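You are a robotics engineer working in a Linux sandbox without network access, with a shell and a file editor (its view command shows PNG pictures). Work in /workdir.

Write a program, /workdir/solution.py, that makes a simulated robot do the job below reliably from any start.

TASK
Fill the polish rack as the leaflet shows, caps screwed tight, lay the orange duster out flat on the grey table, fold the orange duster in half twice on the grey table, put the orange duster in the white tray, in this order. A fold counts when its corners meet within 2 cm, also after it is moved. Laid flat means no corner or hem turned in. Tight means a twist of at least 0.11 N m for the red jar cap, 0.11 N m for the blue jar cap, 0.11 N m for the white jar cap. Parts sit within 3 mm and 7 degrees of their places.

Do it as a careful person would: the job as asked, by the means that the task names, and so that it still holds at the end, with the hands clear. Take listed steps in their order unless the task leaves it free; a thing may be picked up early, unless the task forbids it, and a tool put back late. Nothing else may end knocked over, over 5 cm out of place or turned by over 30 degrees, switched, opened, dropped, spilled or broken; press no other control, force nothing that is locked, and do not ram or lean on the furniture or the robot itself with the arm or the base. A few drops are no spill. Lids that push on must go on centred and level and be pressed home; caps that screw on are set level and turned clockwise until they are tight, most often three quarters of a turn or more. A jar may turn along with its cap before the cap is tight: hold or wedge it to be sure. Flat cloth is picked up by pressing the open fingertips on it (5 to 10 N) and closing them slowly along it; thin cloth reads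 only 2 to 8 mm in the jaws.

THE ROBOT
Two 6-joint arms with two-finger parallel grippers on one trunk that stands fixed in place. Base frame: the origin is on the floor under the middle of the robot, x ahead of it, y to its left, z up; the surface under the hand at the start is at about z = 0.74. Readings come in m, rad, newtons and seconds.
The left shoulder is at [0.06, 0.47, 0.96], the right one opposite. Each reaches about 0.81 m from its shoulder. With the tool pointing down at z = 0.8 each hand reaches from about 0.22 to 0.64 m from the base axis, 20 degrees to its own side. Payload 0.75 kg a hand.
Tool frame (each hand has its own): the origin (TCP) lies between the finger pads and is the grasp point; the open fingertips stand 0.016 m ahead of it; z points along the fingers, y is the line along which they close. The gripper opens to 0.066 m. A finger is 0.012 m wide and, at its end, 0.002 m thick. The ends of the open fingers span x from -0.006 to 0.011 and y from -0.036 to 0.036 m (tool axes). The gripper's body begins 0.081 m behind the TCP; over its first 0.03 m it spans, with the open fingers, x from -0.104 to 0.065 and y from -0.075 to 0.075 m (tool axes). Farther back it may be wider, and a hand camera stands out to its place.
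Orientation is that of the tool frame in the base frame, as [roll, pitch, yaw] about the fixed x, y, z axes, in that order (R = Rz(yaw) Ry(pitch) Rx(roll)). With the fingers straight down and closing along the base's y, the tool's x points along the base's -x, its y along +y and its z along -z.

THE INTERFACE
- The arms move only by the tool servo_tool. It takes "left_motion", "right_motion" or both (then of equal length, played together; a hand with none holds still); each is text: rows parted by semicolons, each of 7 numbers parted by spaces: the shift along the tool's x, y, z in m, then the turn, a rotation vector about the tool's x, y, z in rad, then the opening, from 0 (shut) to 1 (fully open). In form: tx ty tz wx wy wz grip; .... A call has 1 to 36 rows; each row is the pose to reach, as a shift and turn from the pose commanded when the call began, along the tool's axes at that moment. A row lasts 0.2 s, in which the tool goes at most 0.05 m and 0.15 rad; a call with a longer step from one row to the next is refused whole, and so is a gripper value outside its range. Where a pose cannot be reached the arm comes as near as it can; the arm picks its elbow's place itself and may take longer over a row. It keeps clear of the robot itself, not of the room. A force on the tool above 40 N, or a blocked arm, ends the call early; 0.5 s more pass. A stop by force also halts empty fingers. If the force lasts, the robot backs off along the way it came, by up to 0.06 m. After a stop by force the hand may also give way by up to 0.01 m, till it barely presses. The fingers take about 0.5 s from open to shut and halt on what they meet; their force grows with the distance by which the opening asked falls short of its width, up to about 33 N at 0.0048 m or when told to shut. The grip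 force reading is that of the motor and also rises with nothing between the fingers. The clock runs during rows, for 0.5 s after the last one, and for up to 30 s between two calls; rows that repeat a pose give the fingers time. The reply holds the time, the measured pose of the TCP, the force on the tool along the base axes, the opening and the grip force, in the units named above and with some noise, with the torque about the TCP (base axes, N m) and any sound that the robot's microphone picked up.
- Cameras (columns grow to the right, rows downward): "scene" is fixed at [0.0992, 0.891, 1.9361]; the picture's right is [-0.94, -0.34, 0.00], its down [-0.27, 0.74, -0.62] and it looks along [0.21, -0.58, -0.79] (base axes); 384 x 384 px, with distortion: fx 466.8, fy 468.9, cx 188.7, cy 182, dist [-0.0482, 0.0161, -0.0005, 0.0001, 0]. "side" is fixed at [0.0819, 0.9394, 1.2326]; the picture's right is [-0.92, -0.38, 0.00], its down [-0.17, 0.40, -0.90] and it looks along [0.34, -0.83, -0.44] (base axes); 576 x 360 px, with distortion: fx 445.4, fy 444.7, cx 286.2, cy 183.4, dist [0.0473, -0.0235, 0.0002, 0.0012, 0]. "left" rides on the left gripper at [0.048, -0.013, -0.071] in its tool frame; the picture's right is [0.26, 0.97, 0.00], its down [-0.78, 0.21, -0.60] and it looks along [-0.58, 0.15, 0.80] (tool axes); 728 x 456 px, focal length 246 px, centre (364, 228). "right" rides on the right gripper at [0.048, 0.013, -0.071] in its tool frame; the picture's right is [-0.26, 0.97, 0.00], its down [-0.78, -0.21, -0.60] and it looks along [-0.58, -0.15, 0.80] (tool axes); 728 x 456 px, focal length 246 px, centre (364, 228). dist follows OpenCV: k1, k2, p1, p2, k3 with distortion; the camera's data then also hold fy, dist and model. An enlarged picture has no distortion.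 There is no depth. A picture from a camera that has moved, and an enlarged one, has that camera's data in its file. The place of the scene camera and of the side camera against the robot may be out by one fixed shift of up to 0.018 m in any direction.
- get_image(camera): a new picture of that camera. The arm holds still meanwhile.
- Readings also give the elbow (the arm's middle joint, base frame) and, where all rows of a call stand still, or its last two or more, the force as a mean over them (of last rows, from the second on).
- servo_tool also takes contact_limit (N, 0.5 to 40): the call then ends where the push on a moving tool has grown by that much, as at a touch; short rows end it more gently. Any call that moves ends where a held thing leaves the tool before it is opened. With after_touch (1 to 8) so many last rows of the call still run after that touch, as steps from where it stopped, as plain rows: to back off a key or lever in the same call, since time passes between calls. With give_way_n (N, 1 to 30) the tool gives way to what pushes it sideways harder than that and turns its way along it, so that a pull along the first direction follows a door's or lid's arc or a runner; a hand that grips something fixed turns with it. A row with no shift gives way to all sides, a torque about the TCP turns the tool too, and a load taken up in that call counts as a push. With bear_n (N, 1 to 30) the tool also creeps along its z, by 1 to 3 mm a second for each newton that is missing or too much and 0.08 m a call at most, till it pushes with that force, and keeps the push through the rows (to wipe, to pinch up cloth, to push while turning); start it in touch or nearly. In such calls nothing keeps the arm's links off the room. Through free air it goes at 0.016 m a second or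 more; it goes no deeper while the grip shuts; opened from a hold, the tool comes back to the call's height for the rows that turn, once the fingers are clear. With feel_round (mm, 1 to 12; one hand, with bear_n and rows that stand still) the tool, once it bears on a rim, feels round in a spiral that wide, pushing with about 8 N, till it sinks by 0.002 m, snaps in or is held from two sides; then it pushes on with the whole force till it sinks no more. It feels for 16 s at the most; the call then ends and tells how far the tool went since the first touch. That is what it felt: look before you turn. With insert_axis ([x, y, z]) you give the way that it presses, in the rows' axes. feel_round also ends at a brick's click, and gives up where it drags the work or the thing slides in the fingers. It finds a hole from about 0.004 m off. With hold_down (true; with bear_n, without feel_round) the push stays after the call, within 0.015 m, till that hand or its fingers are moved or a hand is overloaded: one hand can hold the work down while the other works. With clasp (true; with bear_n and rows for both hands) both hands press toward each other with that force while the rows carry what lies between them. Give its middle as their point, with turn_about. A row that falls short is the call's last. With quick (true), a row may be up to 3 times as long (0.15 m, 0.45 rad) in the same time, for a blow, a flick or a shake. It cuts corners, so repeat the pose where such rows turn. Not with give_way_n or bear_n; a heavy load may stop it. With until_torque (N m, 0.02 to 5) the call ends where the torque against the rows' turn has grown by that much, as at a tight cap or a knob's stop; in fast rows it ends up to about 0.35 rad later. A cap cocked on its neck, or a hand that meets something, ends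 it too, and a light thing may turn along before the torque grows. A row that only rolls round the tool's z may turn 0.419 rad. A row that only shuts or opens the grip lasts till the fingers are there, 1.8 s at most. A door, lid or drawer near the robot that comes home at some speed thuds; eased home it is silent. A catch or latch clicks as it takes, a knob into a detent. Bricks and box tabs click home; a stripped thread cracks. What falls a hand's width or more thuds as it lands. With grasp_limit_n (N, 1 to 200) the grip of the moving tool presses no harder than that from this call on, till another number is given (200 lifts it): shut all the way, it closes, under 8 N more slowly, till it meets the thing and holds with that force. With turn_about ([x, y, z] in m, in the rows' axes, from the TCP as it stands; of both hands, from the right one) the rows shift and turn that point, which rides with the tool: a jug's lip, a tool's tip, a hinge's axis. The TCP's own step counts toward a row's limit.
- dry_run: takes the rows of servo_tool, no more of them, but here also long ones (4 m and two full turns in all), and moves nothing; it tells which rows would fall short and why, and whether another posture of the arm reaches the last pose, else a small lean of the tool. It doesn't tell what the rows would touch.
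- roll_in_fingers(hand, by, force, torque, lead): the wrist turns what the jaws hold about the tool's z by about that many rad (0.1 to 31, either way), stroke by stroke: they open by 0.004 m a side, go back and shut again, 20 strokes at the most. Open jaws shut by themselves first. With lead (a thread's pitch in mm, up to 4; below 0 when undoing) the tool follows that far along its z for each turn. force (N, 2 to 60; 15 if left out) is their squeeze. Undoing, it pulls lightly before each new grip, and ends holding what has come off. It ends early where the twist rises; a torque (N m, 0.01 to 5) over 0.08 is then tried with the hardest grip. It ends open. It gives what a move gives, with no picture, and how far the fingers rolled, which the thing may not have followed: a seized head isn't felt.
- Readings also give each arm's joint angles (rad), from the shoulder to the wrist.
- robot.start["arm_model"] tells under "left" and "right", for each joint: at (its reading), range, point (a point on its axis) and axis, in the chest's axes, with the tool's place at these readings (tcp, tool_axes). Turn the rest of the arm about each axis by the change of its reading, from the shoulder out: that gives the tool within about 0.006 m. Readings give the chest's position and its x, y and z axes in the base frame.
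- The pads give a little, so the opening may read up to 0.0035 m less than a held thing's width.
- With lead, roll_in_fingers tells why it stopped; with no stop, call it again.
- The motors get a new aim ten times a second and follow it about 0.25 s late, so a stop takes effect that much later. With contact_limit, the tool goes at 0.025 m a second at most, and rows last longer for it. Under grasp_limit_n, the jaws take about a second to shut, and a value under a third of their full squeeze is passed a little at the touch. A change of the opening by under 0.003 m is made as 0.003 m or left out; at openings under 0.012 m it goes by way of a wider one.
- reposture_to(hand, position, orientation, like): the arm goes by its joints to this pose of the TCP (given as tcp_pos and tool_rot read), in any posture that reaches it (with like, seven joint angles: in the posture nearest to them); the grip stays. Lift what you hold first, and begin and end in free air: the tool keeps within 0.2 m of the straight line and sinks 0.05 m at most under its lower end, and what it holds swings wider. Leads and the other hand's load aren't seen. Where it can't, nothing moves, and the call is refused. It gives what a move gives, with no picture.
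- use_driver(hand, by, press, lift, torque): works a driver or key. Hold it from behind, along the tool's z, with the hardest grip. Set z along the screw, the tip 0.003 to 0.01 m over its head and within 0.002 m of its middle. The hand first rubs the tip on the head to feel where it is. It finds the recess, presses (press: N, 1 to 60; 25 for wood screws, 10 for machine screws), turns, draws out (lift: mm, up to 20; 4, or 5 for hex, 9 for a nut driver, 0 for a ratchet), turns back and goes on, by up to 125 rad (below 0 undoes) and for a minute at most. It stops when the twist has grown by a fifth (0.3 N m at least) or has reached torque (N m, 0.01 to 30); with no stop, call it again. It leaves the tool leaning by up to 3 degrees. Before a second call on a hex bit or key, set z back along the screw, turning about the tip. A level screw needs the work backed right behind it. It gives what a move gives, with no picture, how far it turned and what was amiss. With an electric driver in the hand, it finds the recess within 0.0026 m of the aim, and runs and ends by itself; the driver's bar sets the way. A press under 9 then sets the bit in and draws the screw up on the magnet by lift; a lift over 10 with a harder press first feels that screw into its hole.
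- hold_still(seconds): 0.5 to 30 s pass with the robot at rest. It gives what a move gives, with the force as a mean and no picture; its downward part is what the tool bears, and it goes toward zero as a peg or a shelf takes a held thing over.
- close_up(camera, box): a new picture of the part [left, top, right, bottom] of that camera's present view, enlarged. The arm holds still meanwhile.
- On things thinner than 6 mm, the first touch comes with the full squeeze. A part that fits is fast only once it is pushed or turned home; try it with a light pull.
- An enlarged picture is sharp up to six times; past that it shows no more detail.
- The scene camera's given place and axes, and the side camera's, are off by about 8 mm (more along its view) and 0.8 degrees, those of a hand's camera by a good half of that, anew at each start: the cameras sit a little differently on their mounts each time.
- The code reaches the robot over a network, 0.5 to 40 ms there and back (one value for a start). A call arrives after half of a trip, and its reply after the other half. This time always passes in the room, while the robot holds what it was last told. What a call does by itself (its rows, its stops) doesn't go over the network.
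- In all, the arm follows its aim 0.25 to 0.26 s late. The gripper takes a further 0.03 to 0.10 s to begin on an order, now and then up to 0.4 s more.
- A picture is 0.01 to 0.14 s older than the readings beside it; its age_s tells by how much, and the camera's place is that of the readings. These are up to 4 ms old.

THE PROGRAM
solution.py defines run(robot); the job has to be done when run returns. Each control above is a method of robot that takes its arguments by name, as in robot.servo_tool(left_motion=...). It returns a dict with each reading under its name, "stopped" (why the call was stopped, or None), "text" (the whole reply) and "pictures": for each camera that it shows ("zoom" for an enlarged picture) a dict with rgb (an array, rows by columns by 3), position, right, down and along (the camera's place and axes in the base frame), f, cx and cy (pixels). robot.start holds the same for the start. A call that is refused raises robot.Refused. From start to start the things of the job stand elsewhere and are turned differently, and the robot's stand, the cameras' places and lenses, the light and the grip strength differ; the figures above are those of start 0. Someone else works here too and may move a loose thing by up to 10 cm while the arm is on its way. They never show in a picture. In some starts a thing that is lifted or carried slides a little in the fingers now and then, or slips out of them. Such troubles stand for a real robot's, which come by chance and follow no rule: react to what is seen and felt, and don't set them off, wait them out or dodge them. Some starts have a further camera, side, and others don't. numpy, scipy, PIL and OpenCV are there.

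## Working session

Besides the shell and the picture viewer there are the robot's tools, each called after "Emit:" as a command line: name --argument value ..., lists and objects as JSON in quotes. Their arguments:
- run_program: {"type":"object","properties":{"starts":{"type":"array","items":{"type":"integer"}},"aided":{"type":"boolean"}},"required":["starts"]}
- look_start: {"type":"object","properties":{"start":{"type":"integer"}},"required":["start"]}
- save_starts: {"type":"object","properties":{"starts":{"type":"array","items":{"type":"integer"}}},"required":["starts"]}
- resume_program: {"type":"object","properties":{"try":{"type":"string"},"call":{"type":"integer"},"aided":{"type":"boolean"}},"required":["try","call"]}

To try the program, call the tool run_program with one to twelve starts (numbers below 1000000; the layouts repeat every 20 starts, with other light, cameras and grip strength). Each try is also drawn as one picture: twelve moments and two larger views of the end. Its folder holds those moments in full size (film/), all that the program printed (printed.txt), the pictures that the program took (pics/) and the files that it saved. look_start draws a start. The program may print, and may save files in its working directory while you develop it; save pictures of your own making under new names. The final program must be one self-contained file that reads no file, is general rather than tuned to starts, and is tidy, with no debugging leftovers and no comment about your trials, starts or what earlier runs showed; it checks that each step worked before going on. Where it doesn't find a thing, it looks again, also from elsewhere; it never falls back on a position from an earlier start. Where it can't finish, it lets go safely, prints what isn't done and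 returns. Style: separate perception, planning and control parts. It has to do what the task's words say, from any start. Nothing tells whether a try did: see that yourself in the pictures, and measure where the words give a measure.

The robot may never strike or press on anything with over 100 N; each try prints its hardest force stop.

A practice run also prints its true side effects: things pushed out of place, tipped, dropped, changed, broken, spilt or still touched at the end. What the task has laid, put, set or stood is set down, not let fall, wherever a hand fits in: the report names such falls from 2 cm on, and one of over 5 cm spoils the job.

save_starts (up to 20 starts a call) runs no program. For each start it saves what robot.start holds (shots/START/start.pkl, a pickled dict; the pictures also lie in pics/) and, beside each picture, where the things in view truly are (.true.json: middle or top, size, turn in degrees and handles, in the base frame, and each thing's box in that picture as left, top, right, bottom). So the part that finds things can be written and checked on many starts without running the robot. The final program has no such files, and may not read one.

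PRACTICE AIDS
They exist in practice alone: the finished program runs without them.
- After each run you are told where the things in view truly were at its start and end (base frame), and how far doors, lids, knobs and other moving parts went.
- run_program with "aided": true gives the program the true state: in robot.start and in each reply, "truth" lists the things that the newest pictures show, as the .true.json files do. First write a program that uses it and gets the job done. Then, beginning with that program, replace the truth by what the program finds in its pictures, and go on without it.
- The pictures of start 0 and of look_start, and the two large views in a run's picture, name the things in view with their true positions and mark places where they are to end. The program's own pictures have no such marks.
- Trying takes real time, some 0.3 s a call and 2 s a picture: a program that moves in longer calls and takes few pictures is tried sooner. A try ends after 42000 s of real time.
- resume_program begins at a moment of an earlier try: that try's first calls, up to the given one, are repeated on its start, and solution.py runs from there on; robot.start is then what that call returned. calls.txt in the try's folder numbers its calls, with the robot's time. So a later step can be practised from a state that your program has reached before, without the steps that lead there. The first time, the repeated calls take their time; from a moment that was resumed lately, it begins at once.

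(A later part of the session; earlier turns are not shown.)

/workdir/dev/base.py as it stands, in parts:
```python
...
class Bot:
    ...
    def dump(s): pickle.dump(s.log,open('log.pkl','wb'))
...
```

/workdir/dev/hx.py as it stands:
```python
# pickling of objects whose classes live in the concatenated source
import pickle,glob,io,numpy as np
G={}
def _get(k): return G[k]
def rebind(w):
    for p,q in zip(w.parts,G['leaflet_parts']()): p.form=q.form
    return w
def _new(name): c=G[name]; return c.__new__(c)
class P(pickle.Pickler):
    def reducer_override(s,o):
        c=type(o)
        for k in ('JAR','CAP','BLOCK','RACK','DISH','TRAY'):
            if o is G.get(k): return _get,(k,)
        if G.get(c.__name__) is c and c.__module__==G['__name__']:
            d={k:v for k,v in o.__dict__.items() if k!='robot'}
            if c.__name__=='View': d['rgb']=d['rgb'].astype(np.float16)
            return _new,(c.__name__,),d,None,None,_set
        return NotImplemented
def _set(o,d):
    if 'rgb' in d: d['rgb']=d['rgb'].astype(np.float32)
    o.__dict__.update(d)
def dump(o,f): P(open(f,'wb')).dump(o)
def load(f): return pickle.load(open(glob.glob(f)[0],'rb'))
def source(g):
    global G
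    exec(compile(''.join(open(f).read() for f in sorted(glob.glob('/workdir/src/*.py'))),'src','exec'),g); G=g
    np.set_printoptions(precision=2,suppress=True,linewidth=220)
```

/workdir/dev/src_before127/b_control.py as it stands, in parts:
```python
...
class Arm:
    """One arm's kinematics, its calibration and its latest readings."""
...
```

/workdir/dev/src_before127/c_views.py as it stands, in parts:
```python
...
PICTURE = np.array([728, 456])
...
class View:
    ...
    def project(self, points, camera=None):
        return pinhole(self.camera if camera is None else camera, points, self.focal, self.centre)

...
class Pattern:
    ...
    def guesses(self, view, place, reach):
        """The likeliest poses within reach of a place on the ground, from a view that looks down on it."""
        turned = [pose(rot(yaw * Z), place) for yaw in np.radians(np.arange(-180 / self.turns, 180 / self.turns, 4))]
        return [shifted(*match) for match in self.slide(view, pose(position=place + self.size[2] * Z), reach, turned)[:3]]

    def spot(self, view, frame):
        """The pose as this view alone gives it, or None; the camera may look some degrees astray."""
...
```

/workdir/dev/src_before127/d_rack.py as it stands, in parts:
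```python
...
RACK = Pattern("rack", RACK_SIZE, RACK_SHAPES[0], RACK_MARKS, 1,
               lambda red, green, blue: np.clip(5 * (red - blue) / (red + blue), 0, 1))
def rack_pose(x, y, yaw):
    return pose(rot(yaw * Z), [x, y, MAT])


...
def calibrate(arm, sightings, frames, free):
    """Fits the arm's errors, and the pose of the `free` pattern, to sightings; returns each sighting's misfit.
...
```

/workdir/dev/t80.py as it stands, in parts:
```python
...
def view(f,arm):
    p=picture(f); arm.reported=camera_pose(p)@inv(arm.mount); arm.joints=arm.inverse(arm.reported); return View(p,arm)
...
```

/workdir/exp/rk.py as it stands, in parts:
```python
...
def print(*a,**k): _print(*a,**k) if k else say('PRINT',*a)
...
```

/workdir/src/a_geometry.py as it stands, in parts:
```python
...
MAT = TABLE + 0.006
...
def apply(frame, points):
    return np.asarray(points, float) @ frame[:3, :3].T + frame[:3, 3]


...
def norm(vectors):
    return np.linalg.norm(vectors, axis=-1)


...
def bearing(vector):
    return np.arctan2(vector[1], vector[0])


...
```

Emit:
save_starts --starts '[652,653,654,655,656,657,658,659,660,661,662,663]'

```text
shots/652: start.pkl, pics/000_scene.true.json, pics/000_right.true.json, pics/000_left.true.json, pics/000_side.true.json
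shots/653: start.pkl, pics/000_scene.true.json, pics/000_right.true.json, pics/000_left.true.json, pics/000_side.true.json
shots/654: start.pkl, pics/000_scene.true.json, pics/000_right.true.json, pics/000_left.true.json, pics/000_side.true.json
shots/655: start.pkl, pics/000_scene.true.json, pics/000_right.true.json, pics/000_left.true.json, pics/000_side.true.json
shots/656: start.pkl, pics/000_scene.true.json, pics/000_right.true.json, pics/000_left.true.json, pics/000_side.true.json
shots/657: start.pkl, pics/000_scene.true.json, pics/000_right.true.json, pics/000_left.true.json, pics/000_side.true.json
shots/658: start.pkl, pics/000_scene.true.json, pics/000_right.true.json, pics/000_left.true.json, pics/000_side.true.json
shots/659: start.pkl, pics/000_scene.true.json, pics/000_right.true.json, pics/000_left.true.json, pics/000_side.true.json
shots/660: start.pkl, pics/000_scene.true.json, pics/000_right.true.json, pics/000_left.true.json, pics/000_side.true.json
shots/661: start.pkl, pics/000_scene.true.json, pics/000_right.true.json, pics/000_left.true.json, pics/000_side.true.json
shots/662: start.pkl, pics/000_scene.true.json, pics/000_right.true.json, pics/000_left.true.json, pics/000_side.true.json
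shots/663: start.pkl, pics/000_scene.true.json, pics/000_right.true.json, pics/000_left.true.json, pics/000_side.true.json
```

```bash
cd /workdir && cat dev/harness.py; ls runs/*/v/*.pkl 2>/dev/null | cut -d/ -f2 | cut -d_ -f1 | uniq -c; grep -l "fit_in_hand" dev/*.py exp/*.py | grep -v final; grep -l "askew" runs/*/printed.txt | tail -30 | xargs grep -h "askew" | sed 's/.*as the//' | sort | uniq -c
```

```text
import sys,time,os; sys.path.insert(0,'/workdir/dev')
import hx; hx.G=globals()
np.set_printoptions(precision=1,suppress=True,linewidth=220)
class D: n=0; clock=0; truth={}; t0=time.time(); f=open('out.txt','w'); reply=None; verbose=False; nv=0
def say(*a): print('[%d %.0fs/%.0f]'%(D.n,D.clock,time.time()-D.t0),*a,file=D.f,flush=True)
def mm(x): return np.round(np.asarray(x)*1000,1)
def dg(x): return np.round(np.degrees(x),1)
def diff(A,B): return '%s %s'%(mm(A[:3,3]-B[:3,3]),dg(rotvec(A[:3,:3]@B[:3,:3].T)))
_call=Body.call
def call(s,control,**kw):
    D.n+=1; r=_call(s,control,**kw); D.clock=r.get('clock',D.clock)
    if 'left_tcp_pos' in r: D.reply=r
    for t in r.get('truth') or []: D.truth[t['name']]=t
    short=[k for k in r if 'short' in k]
    if r.get('stopped') or short or D.verbose: say('  call',control,{k:v for k,v in kw.items() if 'motion' not in k},r.get('stopped'),[(k,r[k]) for k in short])
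    return r
Body.call=call
_play=Body.play
def play(s,routes,*a,**k):
    before={arm:(arm.joints.copy(),arm.lag.copy(),D.n) for arm in routes}; r=_play(s,routes,*a,**k)
    with open('moves.txt','a') as f:
        for arm,route in routes.items():
            if not r and not k.get('pressing') and D.n==before[arm][2]+1: print(int(arm.sense),*np.round(np.r_[before[arm][0],before[arm][1],route[-1],arm.joints,arm.lag,k.get('rest',0),len(route)],5),file=f)
    return r
Body.play=play
_look=Body.look
os.makedirs('v',exist_ok=True)
def look(s,*a,**k):
    v=_look(s,*a,**k); v.n=D.n; hx.dump(v,'v/%04d.pkl'%D.n); return v
Body.look=look
def snap(body,cam='scene',at=None,rad=.25):
    """dev picture from a fixed camera"""
    p=D.cams.get(cam) or D.cams['scene']; cam=cam if cam in D.cams else 'scene'
    if at is None: r=body.call('get_image',camera=cam); im=r['pictures'][cam]['rgb']
    else:
        d=np.array(at)-p['position']; z=d@p['along']; c=np.array([p['f']*(d@p['right'])/z+p['cx'],p['f']*(d@p['down'])/z+p['cy']]); q=p['f']*rad/z; H,W=p['rgb'].shape[:2]
        try: r=body.call('close_up',camera=cam,box=[int(x) for x in (max(0,c[0]-q),max(0,c[1]-q*H/W),min(W,c[0]+q),min(H,c[1]+q*H/W))]); im=r['pictures']['zoom']['rgb']
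        except Setback: return
    cv2.imwrite('v/%04d.png'%D.n,im[...,::-1])
def checkpoint(name,obj):
    hx.dump((obj,D.n,D.truth,D.cams),'ck_%s.pkl'%name); say('checkpoint',name,'at call',D.n)
def begin(robot):
    D.cams={k:v for k,v in robot.start['pictures'].items() if k in('scene','side')}
    for t in robot.start.get('truth') or []: D.truth[t['name']]=t
def restore(robot,run,name):
    obj,D.n,D.truth,D.cams=hx.load('/workdir/runs/%s*/ck_%s.pkl'%(run,name)); obj.body.robot=robot
    for a in obj.body.arms: a.friction=getattr(a,'friction',FRICTION); a.reversals=getattr(a,'reversals',np.zeros(6))
    return obj
def watch(name,show,owner=None):
    f=getattr(owner,name) if owner else globals()[name]
    def g(*a,**k):
        try: r=f(*a,**k)
        except Setback as e: say(name,'Setback',e); raise
        say(name,show(r,*a,**k)); return r
    if owner: setattr(owner,name,g)
    else: globals()[name]=g
def cloth_truth():
    d=D.truth.get('orange duster',{}); return (mm(d.get('own_corners',0)).astype(int).tolist(),'top',d.get('top_z'),'open',d.get('lies_open'))
def chart_png(views,sp=None,lo=(.22,-.3),hi=(.75,.35),z=TABLE+.004,marks=()):
    ch=Chart(lo,hi,z,.001); im=np.zeros(ch.points.shape,np.float32)
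    for v in views[::-1]: s=v.sees(ch.points); im[s]=(v.colours(ch.points)/v.white()*170)[s]
    im=np.clip(im,0,255).astype(np.uint8)
    if sp is not None: cv2.polylines(im,[ch.cells(sp.outline).astype(np.int32)],True,(0,255,0))
    for c in D.truth.get('orange duster',{}).get('own_corners',[]): cv2.circle(im,tuple(int(x) for x in ch.cells(c)),3,(0,0,255),-1)
    for c in marks: cv2.circle(im,tuple(int(x) for x in ch.cells(c)),4,(255,0,255),-1)
    cv2.imwrite('v/%04dc.png'%D.n,im.transpose(1,0,2)[::-1,::-1,::-1])
job=run
def run(robot):
    import traceback
    try: main(robot)
    except BaseException as e: say('EXC',repr(e)[:300],[(f.name,f.lineno) for f in traceback.extract_tb(e.__traceback__) if f.name not in('g','run','call','play')][-5:])
def part_truth(name):
    return [t for k,t in D.truth.items() if k.split()[0]==name.split()[0] and ('jar' in k or 'block' in k)][0]
def seat_error(p):
    t=part_truth(p.name); r=D.truth['beech polish rack']; c=apply(inv(rack_pose(*r['centre'][:2],np.radians(r['yaw']+90))),t['centre'])
    return mm(c-[POCKET_X,POCKETS[p.pocket],RACK_FLOOR+p.form.size[2]/2]),t['yaw']-r['yaw'],t['tilt'],{k:v for k,v in t.items() if k not in('name','box','centre','size','yaw','tilt','foot_top_z')},r['centre'][:2],r['yaw']
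      3 090
      4 091
      4 092
      7 094
   1675 095
     13 096
     10 097
      2 098
     13 099
   2555 100
     26 101
      2 105
      2 106
      2 107
      6 109
     12 110
   4001 111
    192 116
      6 117
      6 118
     11 119
    309 121
    499 122
     25 125
   5354 126
dev/ct.py
exp/rk.py
      2  rough block sits askew in the fingers.
      1  smooth block sits askew in the fingers.
```

```bash
cd /workdir && cat > dev/h1.py <<'EOF'
"""collects in-hand views of blocks: from dev runs' v/*.pkl and from final runs' pics"""
import sys; sys.path.insert(0,'/workdir/dev')
from t80 import *
def colour(v):
    c=v.rgb[228:260,350:380].mean((0,1)); return 'rough' if c[1]>1.3*c[0] and c[1]>1.3*c[2] else 'smooth' if c[0]>2*c[2] and c[1]>2*c[2] else None
def small(v): v.rgb=v.rgb.astype(np.float16); return v
os.makedirs('/workdir/dev/hand',exist_ok=True)
for d in sorted(glob.glob('/workdir/runs/127*')):
    S=pickle.load(open('/workdir/shots/%s/start.pkl'%d[-3:],'rb')); L=Arm('left',S)
    F=sorted([f for f in glob.glob(d+'/pics/*.png') if '/000_' not in f],key=lambda f:int(os.path.basename(f).split('_')[0])); kind=[f[:-4].split('_')[-1] for f in F]
    g=RACK.guesses(view(F[0],L),[0.5,.35,MAT],.28)[0]; r=RACK.spot(view(F[1],L),g); frames={RACK:rack_pose(*r[:2,3],bearing(r[:3,0]))}; Sg=[]
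    for f in F[2:12]:
        v=view(f,L); fr=RACK.spot(v,frames[RACK])
        if fr is not None: Sg.append((v,RACK,v.project(apply(fr,RACK.marks)))); m=calibrate(L,Sg,frames,RACK)
    out=[]
    for f,k in zip(F[30:220],kind[30:]):
        if k!='zoom': continue
        L.opening=.017; v=view(f,L); c=colour(v); q=v.project(apply(v.tool,[0,0,.016]))
        if c and 750<v.focal<1100 and norm(q-PICTURE/2)<70: v.n=int(os.path.basename(f).split('_')[0]); out.append((c,v))
    hx.dump(out,'/workdir/dev/hand/%s.pkl'%os.path.basename(d)); hx.dump((L,frames[RACK]),d+'/left.pkl'); print(d[-12:],np.sort(m)[-2].round(1),[(c[0],v.n,round(v.focal)) for c,v in out],flush=True)
for d in sorted(glob.glob('/workdir/runs/126*')+glob.glob('/workdir/runs/111*')+glob.glob('/workdir/runs/100*')):
    out=[]
    for f in sorted(glob.glob(d+'/v/0[2-6]*.pkl')):
        try: v=hx.load(f)
        except Exception: continue
        if .013<v.opening<.021 and v.focal>600 and colour(v): out.append((colour(v),v))
    if out: hx.dump(out,'/workdir/dev/hand/%s.pkl'%os.path.basename(d)); print(d[-12:],[(c[0],v.n) for c,v in out],flush=True)
EOF
time python3 dev/h1.py 2>&1 | tr -d "'(), " | cut -c1-220
```

```text
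127_start6520.7[]
127_start6530.2[]
127_start6540.3[]
127_start6550.6[]
127_start6560.3[]
127_start6570.2[]
127_start6581.2[]
127_start6590.4[]
127_start6600.2[]
127_start6610.5[]
127_start6620.5[]
127_start6630.5[]
100_start533[r349]
111_start547[r382]
111_start548[r338s368s372]
111_start550[r338r342s365s369]
126_start638[r373r377]
126_start640[s405s409]
real	1m38.261s
user	1m20.616s
sys	0m3.063s
```

```bash
cd /workdir && cmp solution.py dev/final_v127.py && echo same && wc -l solution.py src/*.py && ls runs | tail -20
```

```text
same
  2501 solution.py
   135 src/a_geometry.py
   282 src/b_control.py
   289 src/c_views.py
    76 src/d_rack.py
   157 src/e_parts.py
    51 src/f_table.py
   141 src/g_cloth.py
    95 src/g_corners.py
    75 src/h_plan.py
   123 src/i_grips.py
   141 src/i_hands.py
   115 src/i_ways.py
    90 src/j_job.py
   287 src/k_rack_job.py
   426 src/l_cloth_job.py
    18 src/m_run.py
  5002 total
126_start636
126_start637
126_start638
126_start639
126_start640
126_start641
126_start644
126_start650
127_start652
127_start653
127_start654
127_start655
127_start656
127_start657
127_start658
127_start659
127_start660
127_start661
127_start662
127_start663
```

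```bash
cd /workdir && cat src/k_rack_job.py
```

```text
SAFE_HEIGHT = MAT + 0.085
FULL_FORCE = 200
# With this grip the pads slip on a cap once it is well past tight.
CAP_FORCE = 17
TIGHT_TWIST = 0.11
POCKET_DEPTH = RACK_TOP - RACK_FLOOR
STROKE_START, STROKE_END = 2.6, -2.1


class RackWork:
    """Fills the rack with the left hand."""

    def __init__(self, bench):
        self.bench, self.body, self.arm = bench, bench.body, bench.body.left
        self.parts = leaflet_parts()
        self.seated = []
        self.ground = bench.rack @ pose(position=[-0.11, 0.03, 0.02])
        self.grip = self.taken_from = None

    def seat(self, part, depth=CAP_SET):
        rise = JAR.size[2] - depth if part.form is CAP else 0
        return self.bench.rack @ pose(position=[POCKET_X, POCKETS[part.pocket], RACK_FLOOR + rise])

    def obstacles(self, but):
        boxes = [(self.bench.rack, RACK_SIZE)]
        for part in self.parts:
            if part is not but and part.frame is not None:
                boxes += solid_boxes(part.form, self.seat(part, CAP_TIGHT) if part in self.seated else part.frame)
        return boxes

    def rise(self):
        """Lifts the hand clear of everything on the mat."""
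        lift = SAFE_HEIGHT - apply(self.arm.tool, PAD)[2]
        if lift > 0.004:
            self.body.move({self.arm: nearest_reachable(self.arm, shifted(self.arm.tool, lift * Z))}, speed=0.12)

    def register_rack(self, view):
        """Takes the rack's pose from a view; tells whether the view showed it."""
        contents = [apply(inv(self.bench.rack) @ self.seat(part, CAP_TIGHT), part.form.points) for part in self.seated]
        rack = refit_rack(view, self.bench.rack, contents)
        if rack is not None:
            self.bench.rack = rack
            for points in contents:
                view.hide(apply(rack, points))
        return rack is not None

    def views_of(self, points, sides):
        views = []
        for side in sides:
            self.body.move({self.arm: vantage(self.arm, points, heading(side))}, grip=1, rest=2)
            views.append(self.body.look(self.arm, points, 0.03))
        return views

    def survey(self, wanted):
        """Finds the rack and the loose parts, looking closer, farther and from other sides until the wanted part shows."""
        self.rise()
        for widen, sides in ((0, (0.0, 2.2, -2.2)), (0.08, (3.1, 1.5, -1.5)), (0.16, (0.7, -0.7, 2.6))):
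            ground = apply(self.ground, along_outline(rectangle(0, 0, 0.28 + widen, 0.36 + widen, 0), 0.06)[0])
            views = self.views_of(ground, sides)
            if not any([self.register_rack(view) for view in views[::-1]]):
                self.bench.search_rack(self.arm)
            taken = [apply(self.bench.rack, RACK_OUTLINE)]
            for part in self.parts:
                if part not in self.seated:
                    part.frame = find_part(views, part, ground.mean(axis=0), 0.28, taken)
                    taken += [] if part.frame is None else [apply(part.frame, part.form.points)]
            for top in top_candidates(views, wanted, ground.mean(axis=0), 0.28, taken)[:2]:
                if wanted.frame is None:
                    wanted.frame = find_part(self.views_of(top + rectangle(0, 0, 0.1, 0.1, 0), sides), wanted, top, 0.04, taken)
            if wanted.frame is not None:
                return
        raise Setback(f"the {wanted.name} was not found")

    def hover_over(self, part):
        """Brings the open hand over the part and looks, until the part stands where the hand expects it."""
        for _ in range(5):
            grip = choose_grip(self.arm, part, self.seat(part), self.obstacles(part))
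            taking = part.frame @ grip.tool
            hover = shifted(taking, -taking[:3, 2] * (SAFE_HEIGHT - apply(taking, PAD)[2]))
            self.rise()
            self.body.move({self.arm: nearest_reachable(self.arm, hover)}, grip=1, rest=2)
            view = self.body.look(self.arm, apply(part.frame, part.form.points), 0.02)
            fit = best_pose([view], part.form, [part.frame], part.frame, tilt=0.01)
            if fit.matched < 0.6 or fit.visible < 0.4:
                self.survey(part)
                continue
            moved, part.frame = norm(fit.frame[:3, 3] - part.frame[:3, 3]), fit.frame
            if moved < 0.01:
                return grip
        raise Setback(f"the {part.name} could not be made out")

    def take(self, part, grip):
        """Grips the part and lifts it a little."""
        taking = part.frame @ grip.tool
        gap = max(part.form.size[2] - part.form.shoulder - 0.008, 0) + part.form.bite + 0.005
        target, way = apply(taking, PAD), taking[:3, 2]
        self.body.move({self.arm: shifted(taking, -(gap + 0.006) * way)}, speed=0.1, grip=grip.opening / FULL_OPENING)
        self.body.creep(self.arm, PAD, target, way, [gap])
        self.body.line_up(self.arm, PAD, target, way, within=0.0012)
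        if self.body.creep(self.arm, PAD, target, way, [0.55 * gap, 0.004, 0, 0]) > 0.004:
            raise Setback(f"the fingers met something on their way to the {part.name}")
        self.body.line_up(self.arm, PAD, target, way, within=0.0012)
        self.body.set_grip([self.arm], 0, grasp_limit_n=CAP_FORCE if part.form is CAP else FULL_FORCE)
        self.grip = Grip(inv(squared_in_jaws(inv(self.arm.tool) @ part.frame, grip)), grip.width, grip.opening)
        self.check_hold(part)
        self.taken_from = self.arm.tool
        self.body.move({self.arm: shifted(self.arm.tool, 0.014 * Z)}, speed=0.06, rest=1)
        self.see_in_hand(part)

    def check_hold(self, part):
        if not -0.005 < self.arm.opening - self.grip.width < 0.004:
            raise Setback(f"the {part.name} is not between the fingers")

    def see_in_hand(self, part):
        """Measures how the part sits in the fingers."""
        self.check_hold(part)
        expected = self.arm.tool @ inv(self.grip.tool)
        view = self.body.look(self.arm, apply(expected, part.form.points), 0.008)
        fit = fit_in_hand(view, part.form, expected)
        if fit.matched < 0.6:
            raise Setback(f"the {part.name} sits askew in the fingers")
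        self.grip.tool = inv(fit.frame) @ view.tool

    def cross_to(self, part, goal):
        """Carries the part over to a pose of the tool, as low as is safe."""
        outline = [along_outline(rectangle(0, 0, *part.form.size[:2], z), 0.008)[0] for z in (0, 0.015)]
        way = lowest_crossing(self.arm, goal, apply(inv(self.grip.tool), np.vstack(outline)), self.obstacles(part))
        if self.body.move({self.arm: way[0]}, speed=0.1) or self.body.follow({self.arm: way[1:]}, speed=0.1):
            raise Setback(f"the way with the {part.name} was cut short")

    def carry(self, part, depth):
        """Holds the part over its seat and looks at both, until neither has shifted; returns the seat's pose."""
        for _ in range(4):
            cost, seat = choose_turn(self.arm, part.form, self.seat(part), self.grip, self.arm.joints[5], self.obstacles(part))
            if cost == np.inf:
                raise Setback(f"the {part.name} cannot be set into its place as it is held")
            turn, goal = inv(self.seat(part)) @ seat, shifted(seat @ self.grip.tool, (depth + 0.014) * Z)
            self.cross_to(part, goal)
            self.body.move({self.arm: shifted(goal, -0.004 * Z)}, speed=0.08, rest=2)
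            self.see_in_hand(part)
            view = self.body.look(self.arm)
            view.hide(apply(view.tool @ inv(self.grip.tool), part.form.points))
            if not self.register_rack(view):
                raise Setback("the rack is not where it was")
            seat = self.seat(part) @ turn
            miss = inv(seat) @ self.arm.tool @ inv(self.grip.tool)
            if norm(miss[:2, 3]) < 0.008 and np.all(np.abs(rotvec(miss[:3, :3])) < [0.05, 0.05, 1 if part.form is CAP else 0.03]):
                return seat
        raise Setback(f"the {part.name} cannot be brought over its place")

    def lower(self, part, seat, depth):
        """Lowers the held part in, feeling for the way where it catches; tells whether it is then seen to sit."""
        foot, target = inv(self.grip.tool)[:3, 3], seat[:3, 3]
        twist = rotvec(seat[:3, :3] @ self.grip.tool[:3, :3] @ self.arm.tool[:3, :3].T)[2]
        if part.form is not CAP and abs(twist) > 0.008:
            self.body.roll(self.arm, -twist)
        self.body.creep(self.arm, foot, target, -Z, [depth + 0.006, depth + 0.003, depth + 0.003])
        self.body.line_up(self.arm, foot, target - 0.0005 * X, -Z)
        if self.body.stir_down(self.arm, foot, target + max(depth - 0.007, 0) * Z - 0.0005 * X) > 0.003:
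            self.body.feel_in(self.arm)
        if self.body.creep(self.arm, foot, target, -Z, [0.003, -0.001]) > 0.55 * depth:
            return False
        return fit_in_seat(self.body.look(self.arm, apply(seat, part.form.points), 0.012), part, seat) is not None

    def set_in(self, part):
        depth = CAP_SET if part.form is CAP else POCKET_DEPTH
        for _ in range(4):
            seat = self.carry(part, depth)
            if self.lower(part, seat, depth):
                self.taken_from = None
                return
            self.body.move({self.arm: shifted(seat @ self.grip.tool, (depth + 0.014) * Z)}, speed=0.05, rest=1)
            self.see_in_hand(part)
        raise Setback(f"the {part.name} does not go into its place")

    def grip_cap_anew(self, cap, turned):
        """Opens the fingers, rolls the wrist back and grips the cap squarely."""
        self.body.set_grip([self.arm], CAP.size[0] + 0.011)
        target = apply(self.seat(cap), (CAP.size[2] - CAP.bite + 0.001 - min(turned * THREAD_LEAD, CAP_TIGHT - CAP_SET)) * Z)
        tool = pose(downward(self.arm.bearing_to(target) + STROKE_START), target + FINGERTIP * Z)
        for _ in range(4):
            if norm(self.arm.tool[:3, 3] - tool[:3, 3]) > 0.003 or angle_between(self.arm.tool[:3, 2], -Z) > 0.035:
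                self.body.move({self.arm: shifted(tool, 0.005 * Z)}, turn_rate=0.72)
                self.body.creep(self.arm, FINGERTIP * Z, target, -Z, [0, 0])
            while self.arm.joints[5] < STROKE_START - 0.3:
                self.body.roll(self.arm, max(self.arm.joints[5] - STROKE_START, -1.7))
            self.body.line_up(self.arm, FINGERTIP * Z, target, -Z)
            if norm(apply(self.arm.tool, FINGERTIP * Z) - target) < 0.003:
                break
        self.body.set_grip([self.arm], 0, grasp_limit_n=CAP_FORCE + max(0.0, turned - 12))
        if abs(self.arm.opening - CAP.size[0]) > 0.004:
            raise Setback(f"the {cap.name} is not on its jar")

    def tighten(self, friction):
        """Turns on in small steps; tells whether the cap resists, twice over, with well more than the twist asked for."""
        twists = [self.arm.twist - friction]
        while len(twists) < 7 and abs(self.arm.opening - CAP.size[0]) < 0.003:
            self.body.roll(self.arm, 0.1)
            twists.append(self.arm.twist - friction)
            if np.mean(sorted(twists)[-2:]) > TIGHT_TWIST + 0.08:
                return True
        return np.median(twists) > TIGHT_TWIST + 0.02

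    def screw_tight(self, cap, held_true):
        """Turns the cap stroke by stroke until it is tight."""
        turned, idle_twists = 0.0, [0.05]
        while turned < 20:
            if not held_true or self.arm.joints[5] < STROKE_END + 0.3:
                self.grip_cap_anew(cap, turned)
            start, friction = self.arm.joints[5], max(0.04, np.median(idle_twists))
            stopped = self.body.roll(self.arm, min(start - STROKE_END, 1.7), THREAD_LEAD, 0.14 if turned < 7 else 0.08, until_torque=0.12)
            if abs(self.arm.opening - CAP.size[0]) > 0.004:
                raise Setback(f"the fingers slipped off the {cap.name}")
            held_true = not stopped and self.arm.twist < friction + 0.09
            if held_true:
                idle_twists.append(self.arm.twist)
            elif self.tighten(friction):
                return
            turned += start - self.arm.joints[5]
        raise Setback(f"the {cap.name} does not get tight")

    def put_down(self, part):
        """Sets the held part down where it was taken from."""
        self.cross_to(part, shifted(self.taken_from, 0.018 * Z))
        points = apply(inv(self.grip.tool), part.form.points)
        lowest = points[np.argmin(points @ self.taken_from[2, :3])]
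        ground = at_height(apply(self.taken_from, lowest), apply(part.frame, part.form.points)[:, 2].min())
        self.body.creep(self.arm, lowest, ground, -Z, [0.006, 0.001])
        self.taken_from = None

    def let_go(self, part):
        """Opens the fingers and lifts the hand away; a part that is not in its place is first put down."""
        for _ in range(3):
            with contextlib.suppress(Setback):
                if self.taken_from is not None and self.arm.opening > 0.012:
                    self.put_down(part)
        self.taken_from = None
        self.body.set_grip([self.arm], self.arm.opening + 0.008)
        if apply(self.arm.tool, PAD)[2] < SAFE_HEIGHT - 0.02:
            back = shifted(self.arm.tool, -0.028 * self.arm.tool[:3, 2])
            self.body.move({self.arm: nearest_reachable(self.arm, back)}, speed=0.08)
        self.rise()

    def height_over_seat(self, part):
        """Looks at the part's place; returns how high over its seat the part stands there, or None if it does not."""
        self.body.set_grip([self.arm], FULL_OPENING)
        for side in (None, 3.1, 0.0):
            if side is not None:
                self.body.move({self.arm: vantage(self.arm, apply(self.bench.rack, RACK_OUTLINE), heading(side))}, rest=2)
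            if self.register_rack(self.body.look(self.arm)):
                seat = self.seat(part, CAP_TIGHT)
                frame = fit_in_seat(self.body.look(self.arm, apply(seat, part.form.points), 0.015), part, seat)
                if frame is not None:
                    part.frame = frame
                    return (inv(seat) @ frame)[2, 3]
        part.frame = None
        return None

    def put_in(self, part):
        on_jar = False
        for _ in range(6):
            tight = part.form is not CAP
            try:
                if not on_jar:
                    if part.frame is None:
                        self.survey(part)
                    self.take(part, self.hover_over(part))
                    self.set_in(part)
                if part.form is CAP:
                    held = inv(self.grip.tool)
                    self.screw_tight(part, not on_jar and angle_between(held[:3, 2], -Z) < 0.06 and norm(held[:2, 3]) < 0.002)
                    tight = True
            except Setback as setback:
                print(f"Trying again, as {setback}.")
            self.let_go(part)
            height = self.height_over_seat(part)
            if tight and height is not None and height < 0.002:
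                self.seated.append(part)
                return
            on_jar = part.form is CAP and height is not None
        raise Setback(f"the {part.name} would not go into its place")

    def fill(self):
        self.body.move({self.arm: nearest_reachable(self.arm, pose(downward(), apply(self.bench.rack, [-0.02, 0, 0.12])))})
        self.body.warm_up(self.arm)
        for part in self.parts:
            self.put_in(part)
```

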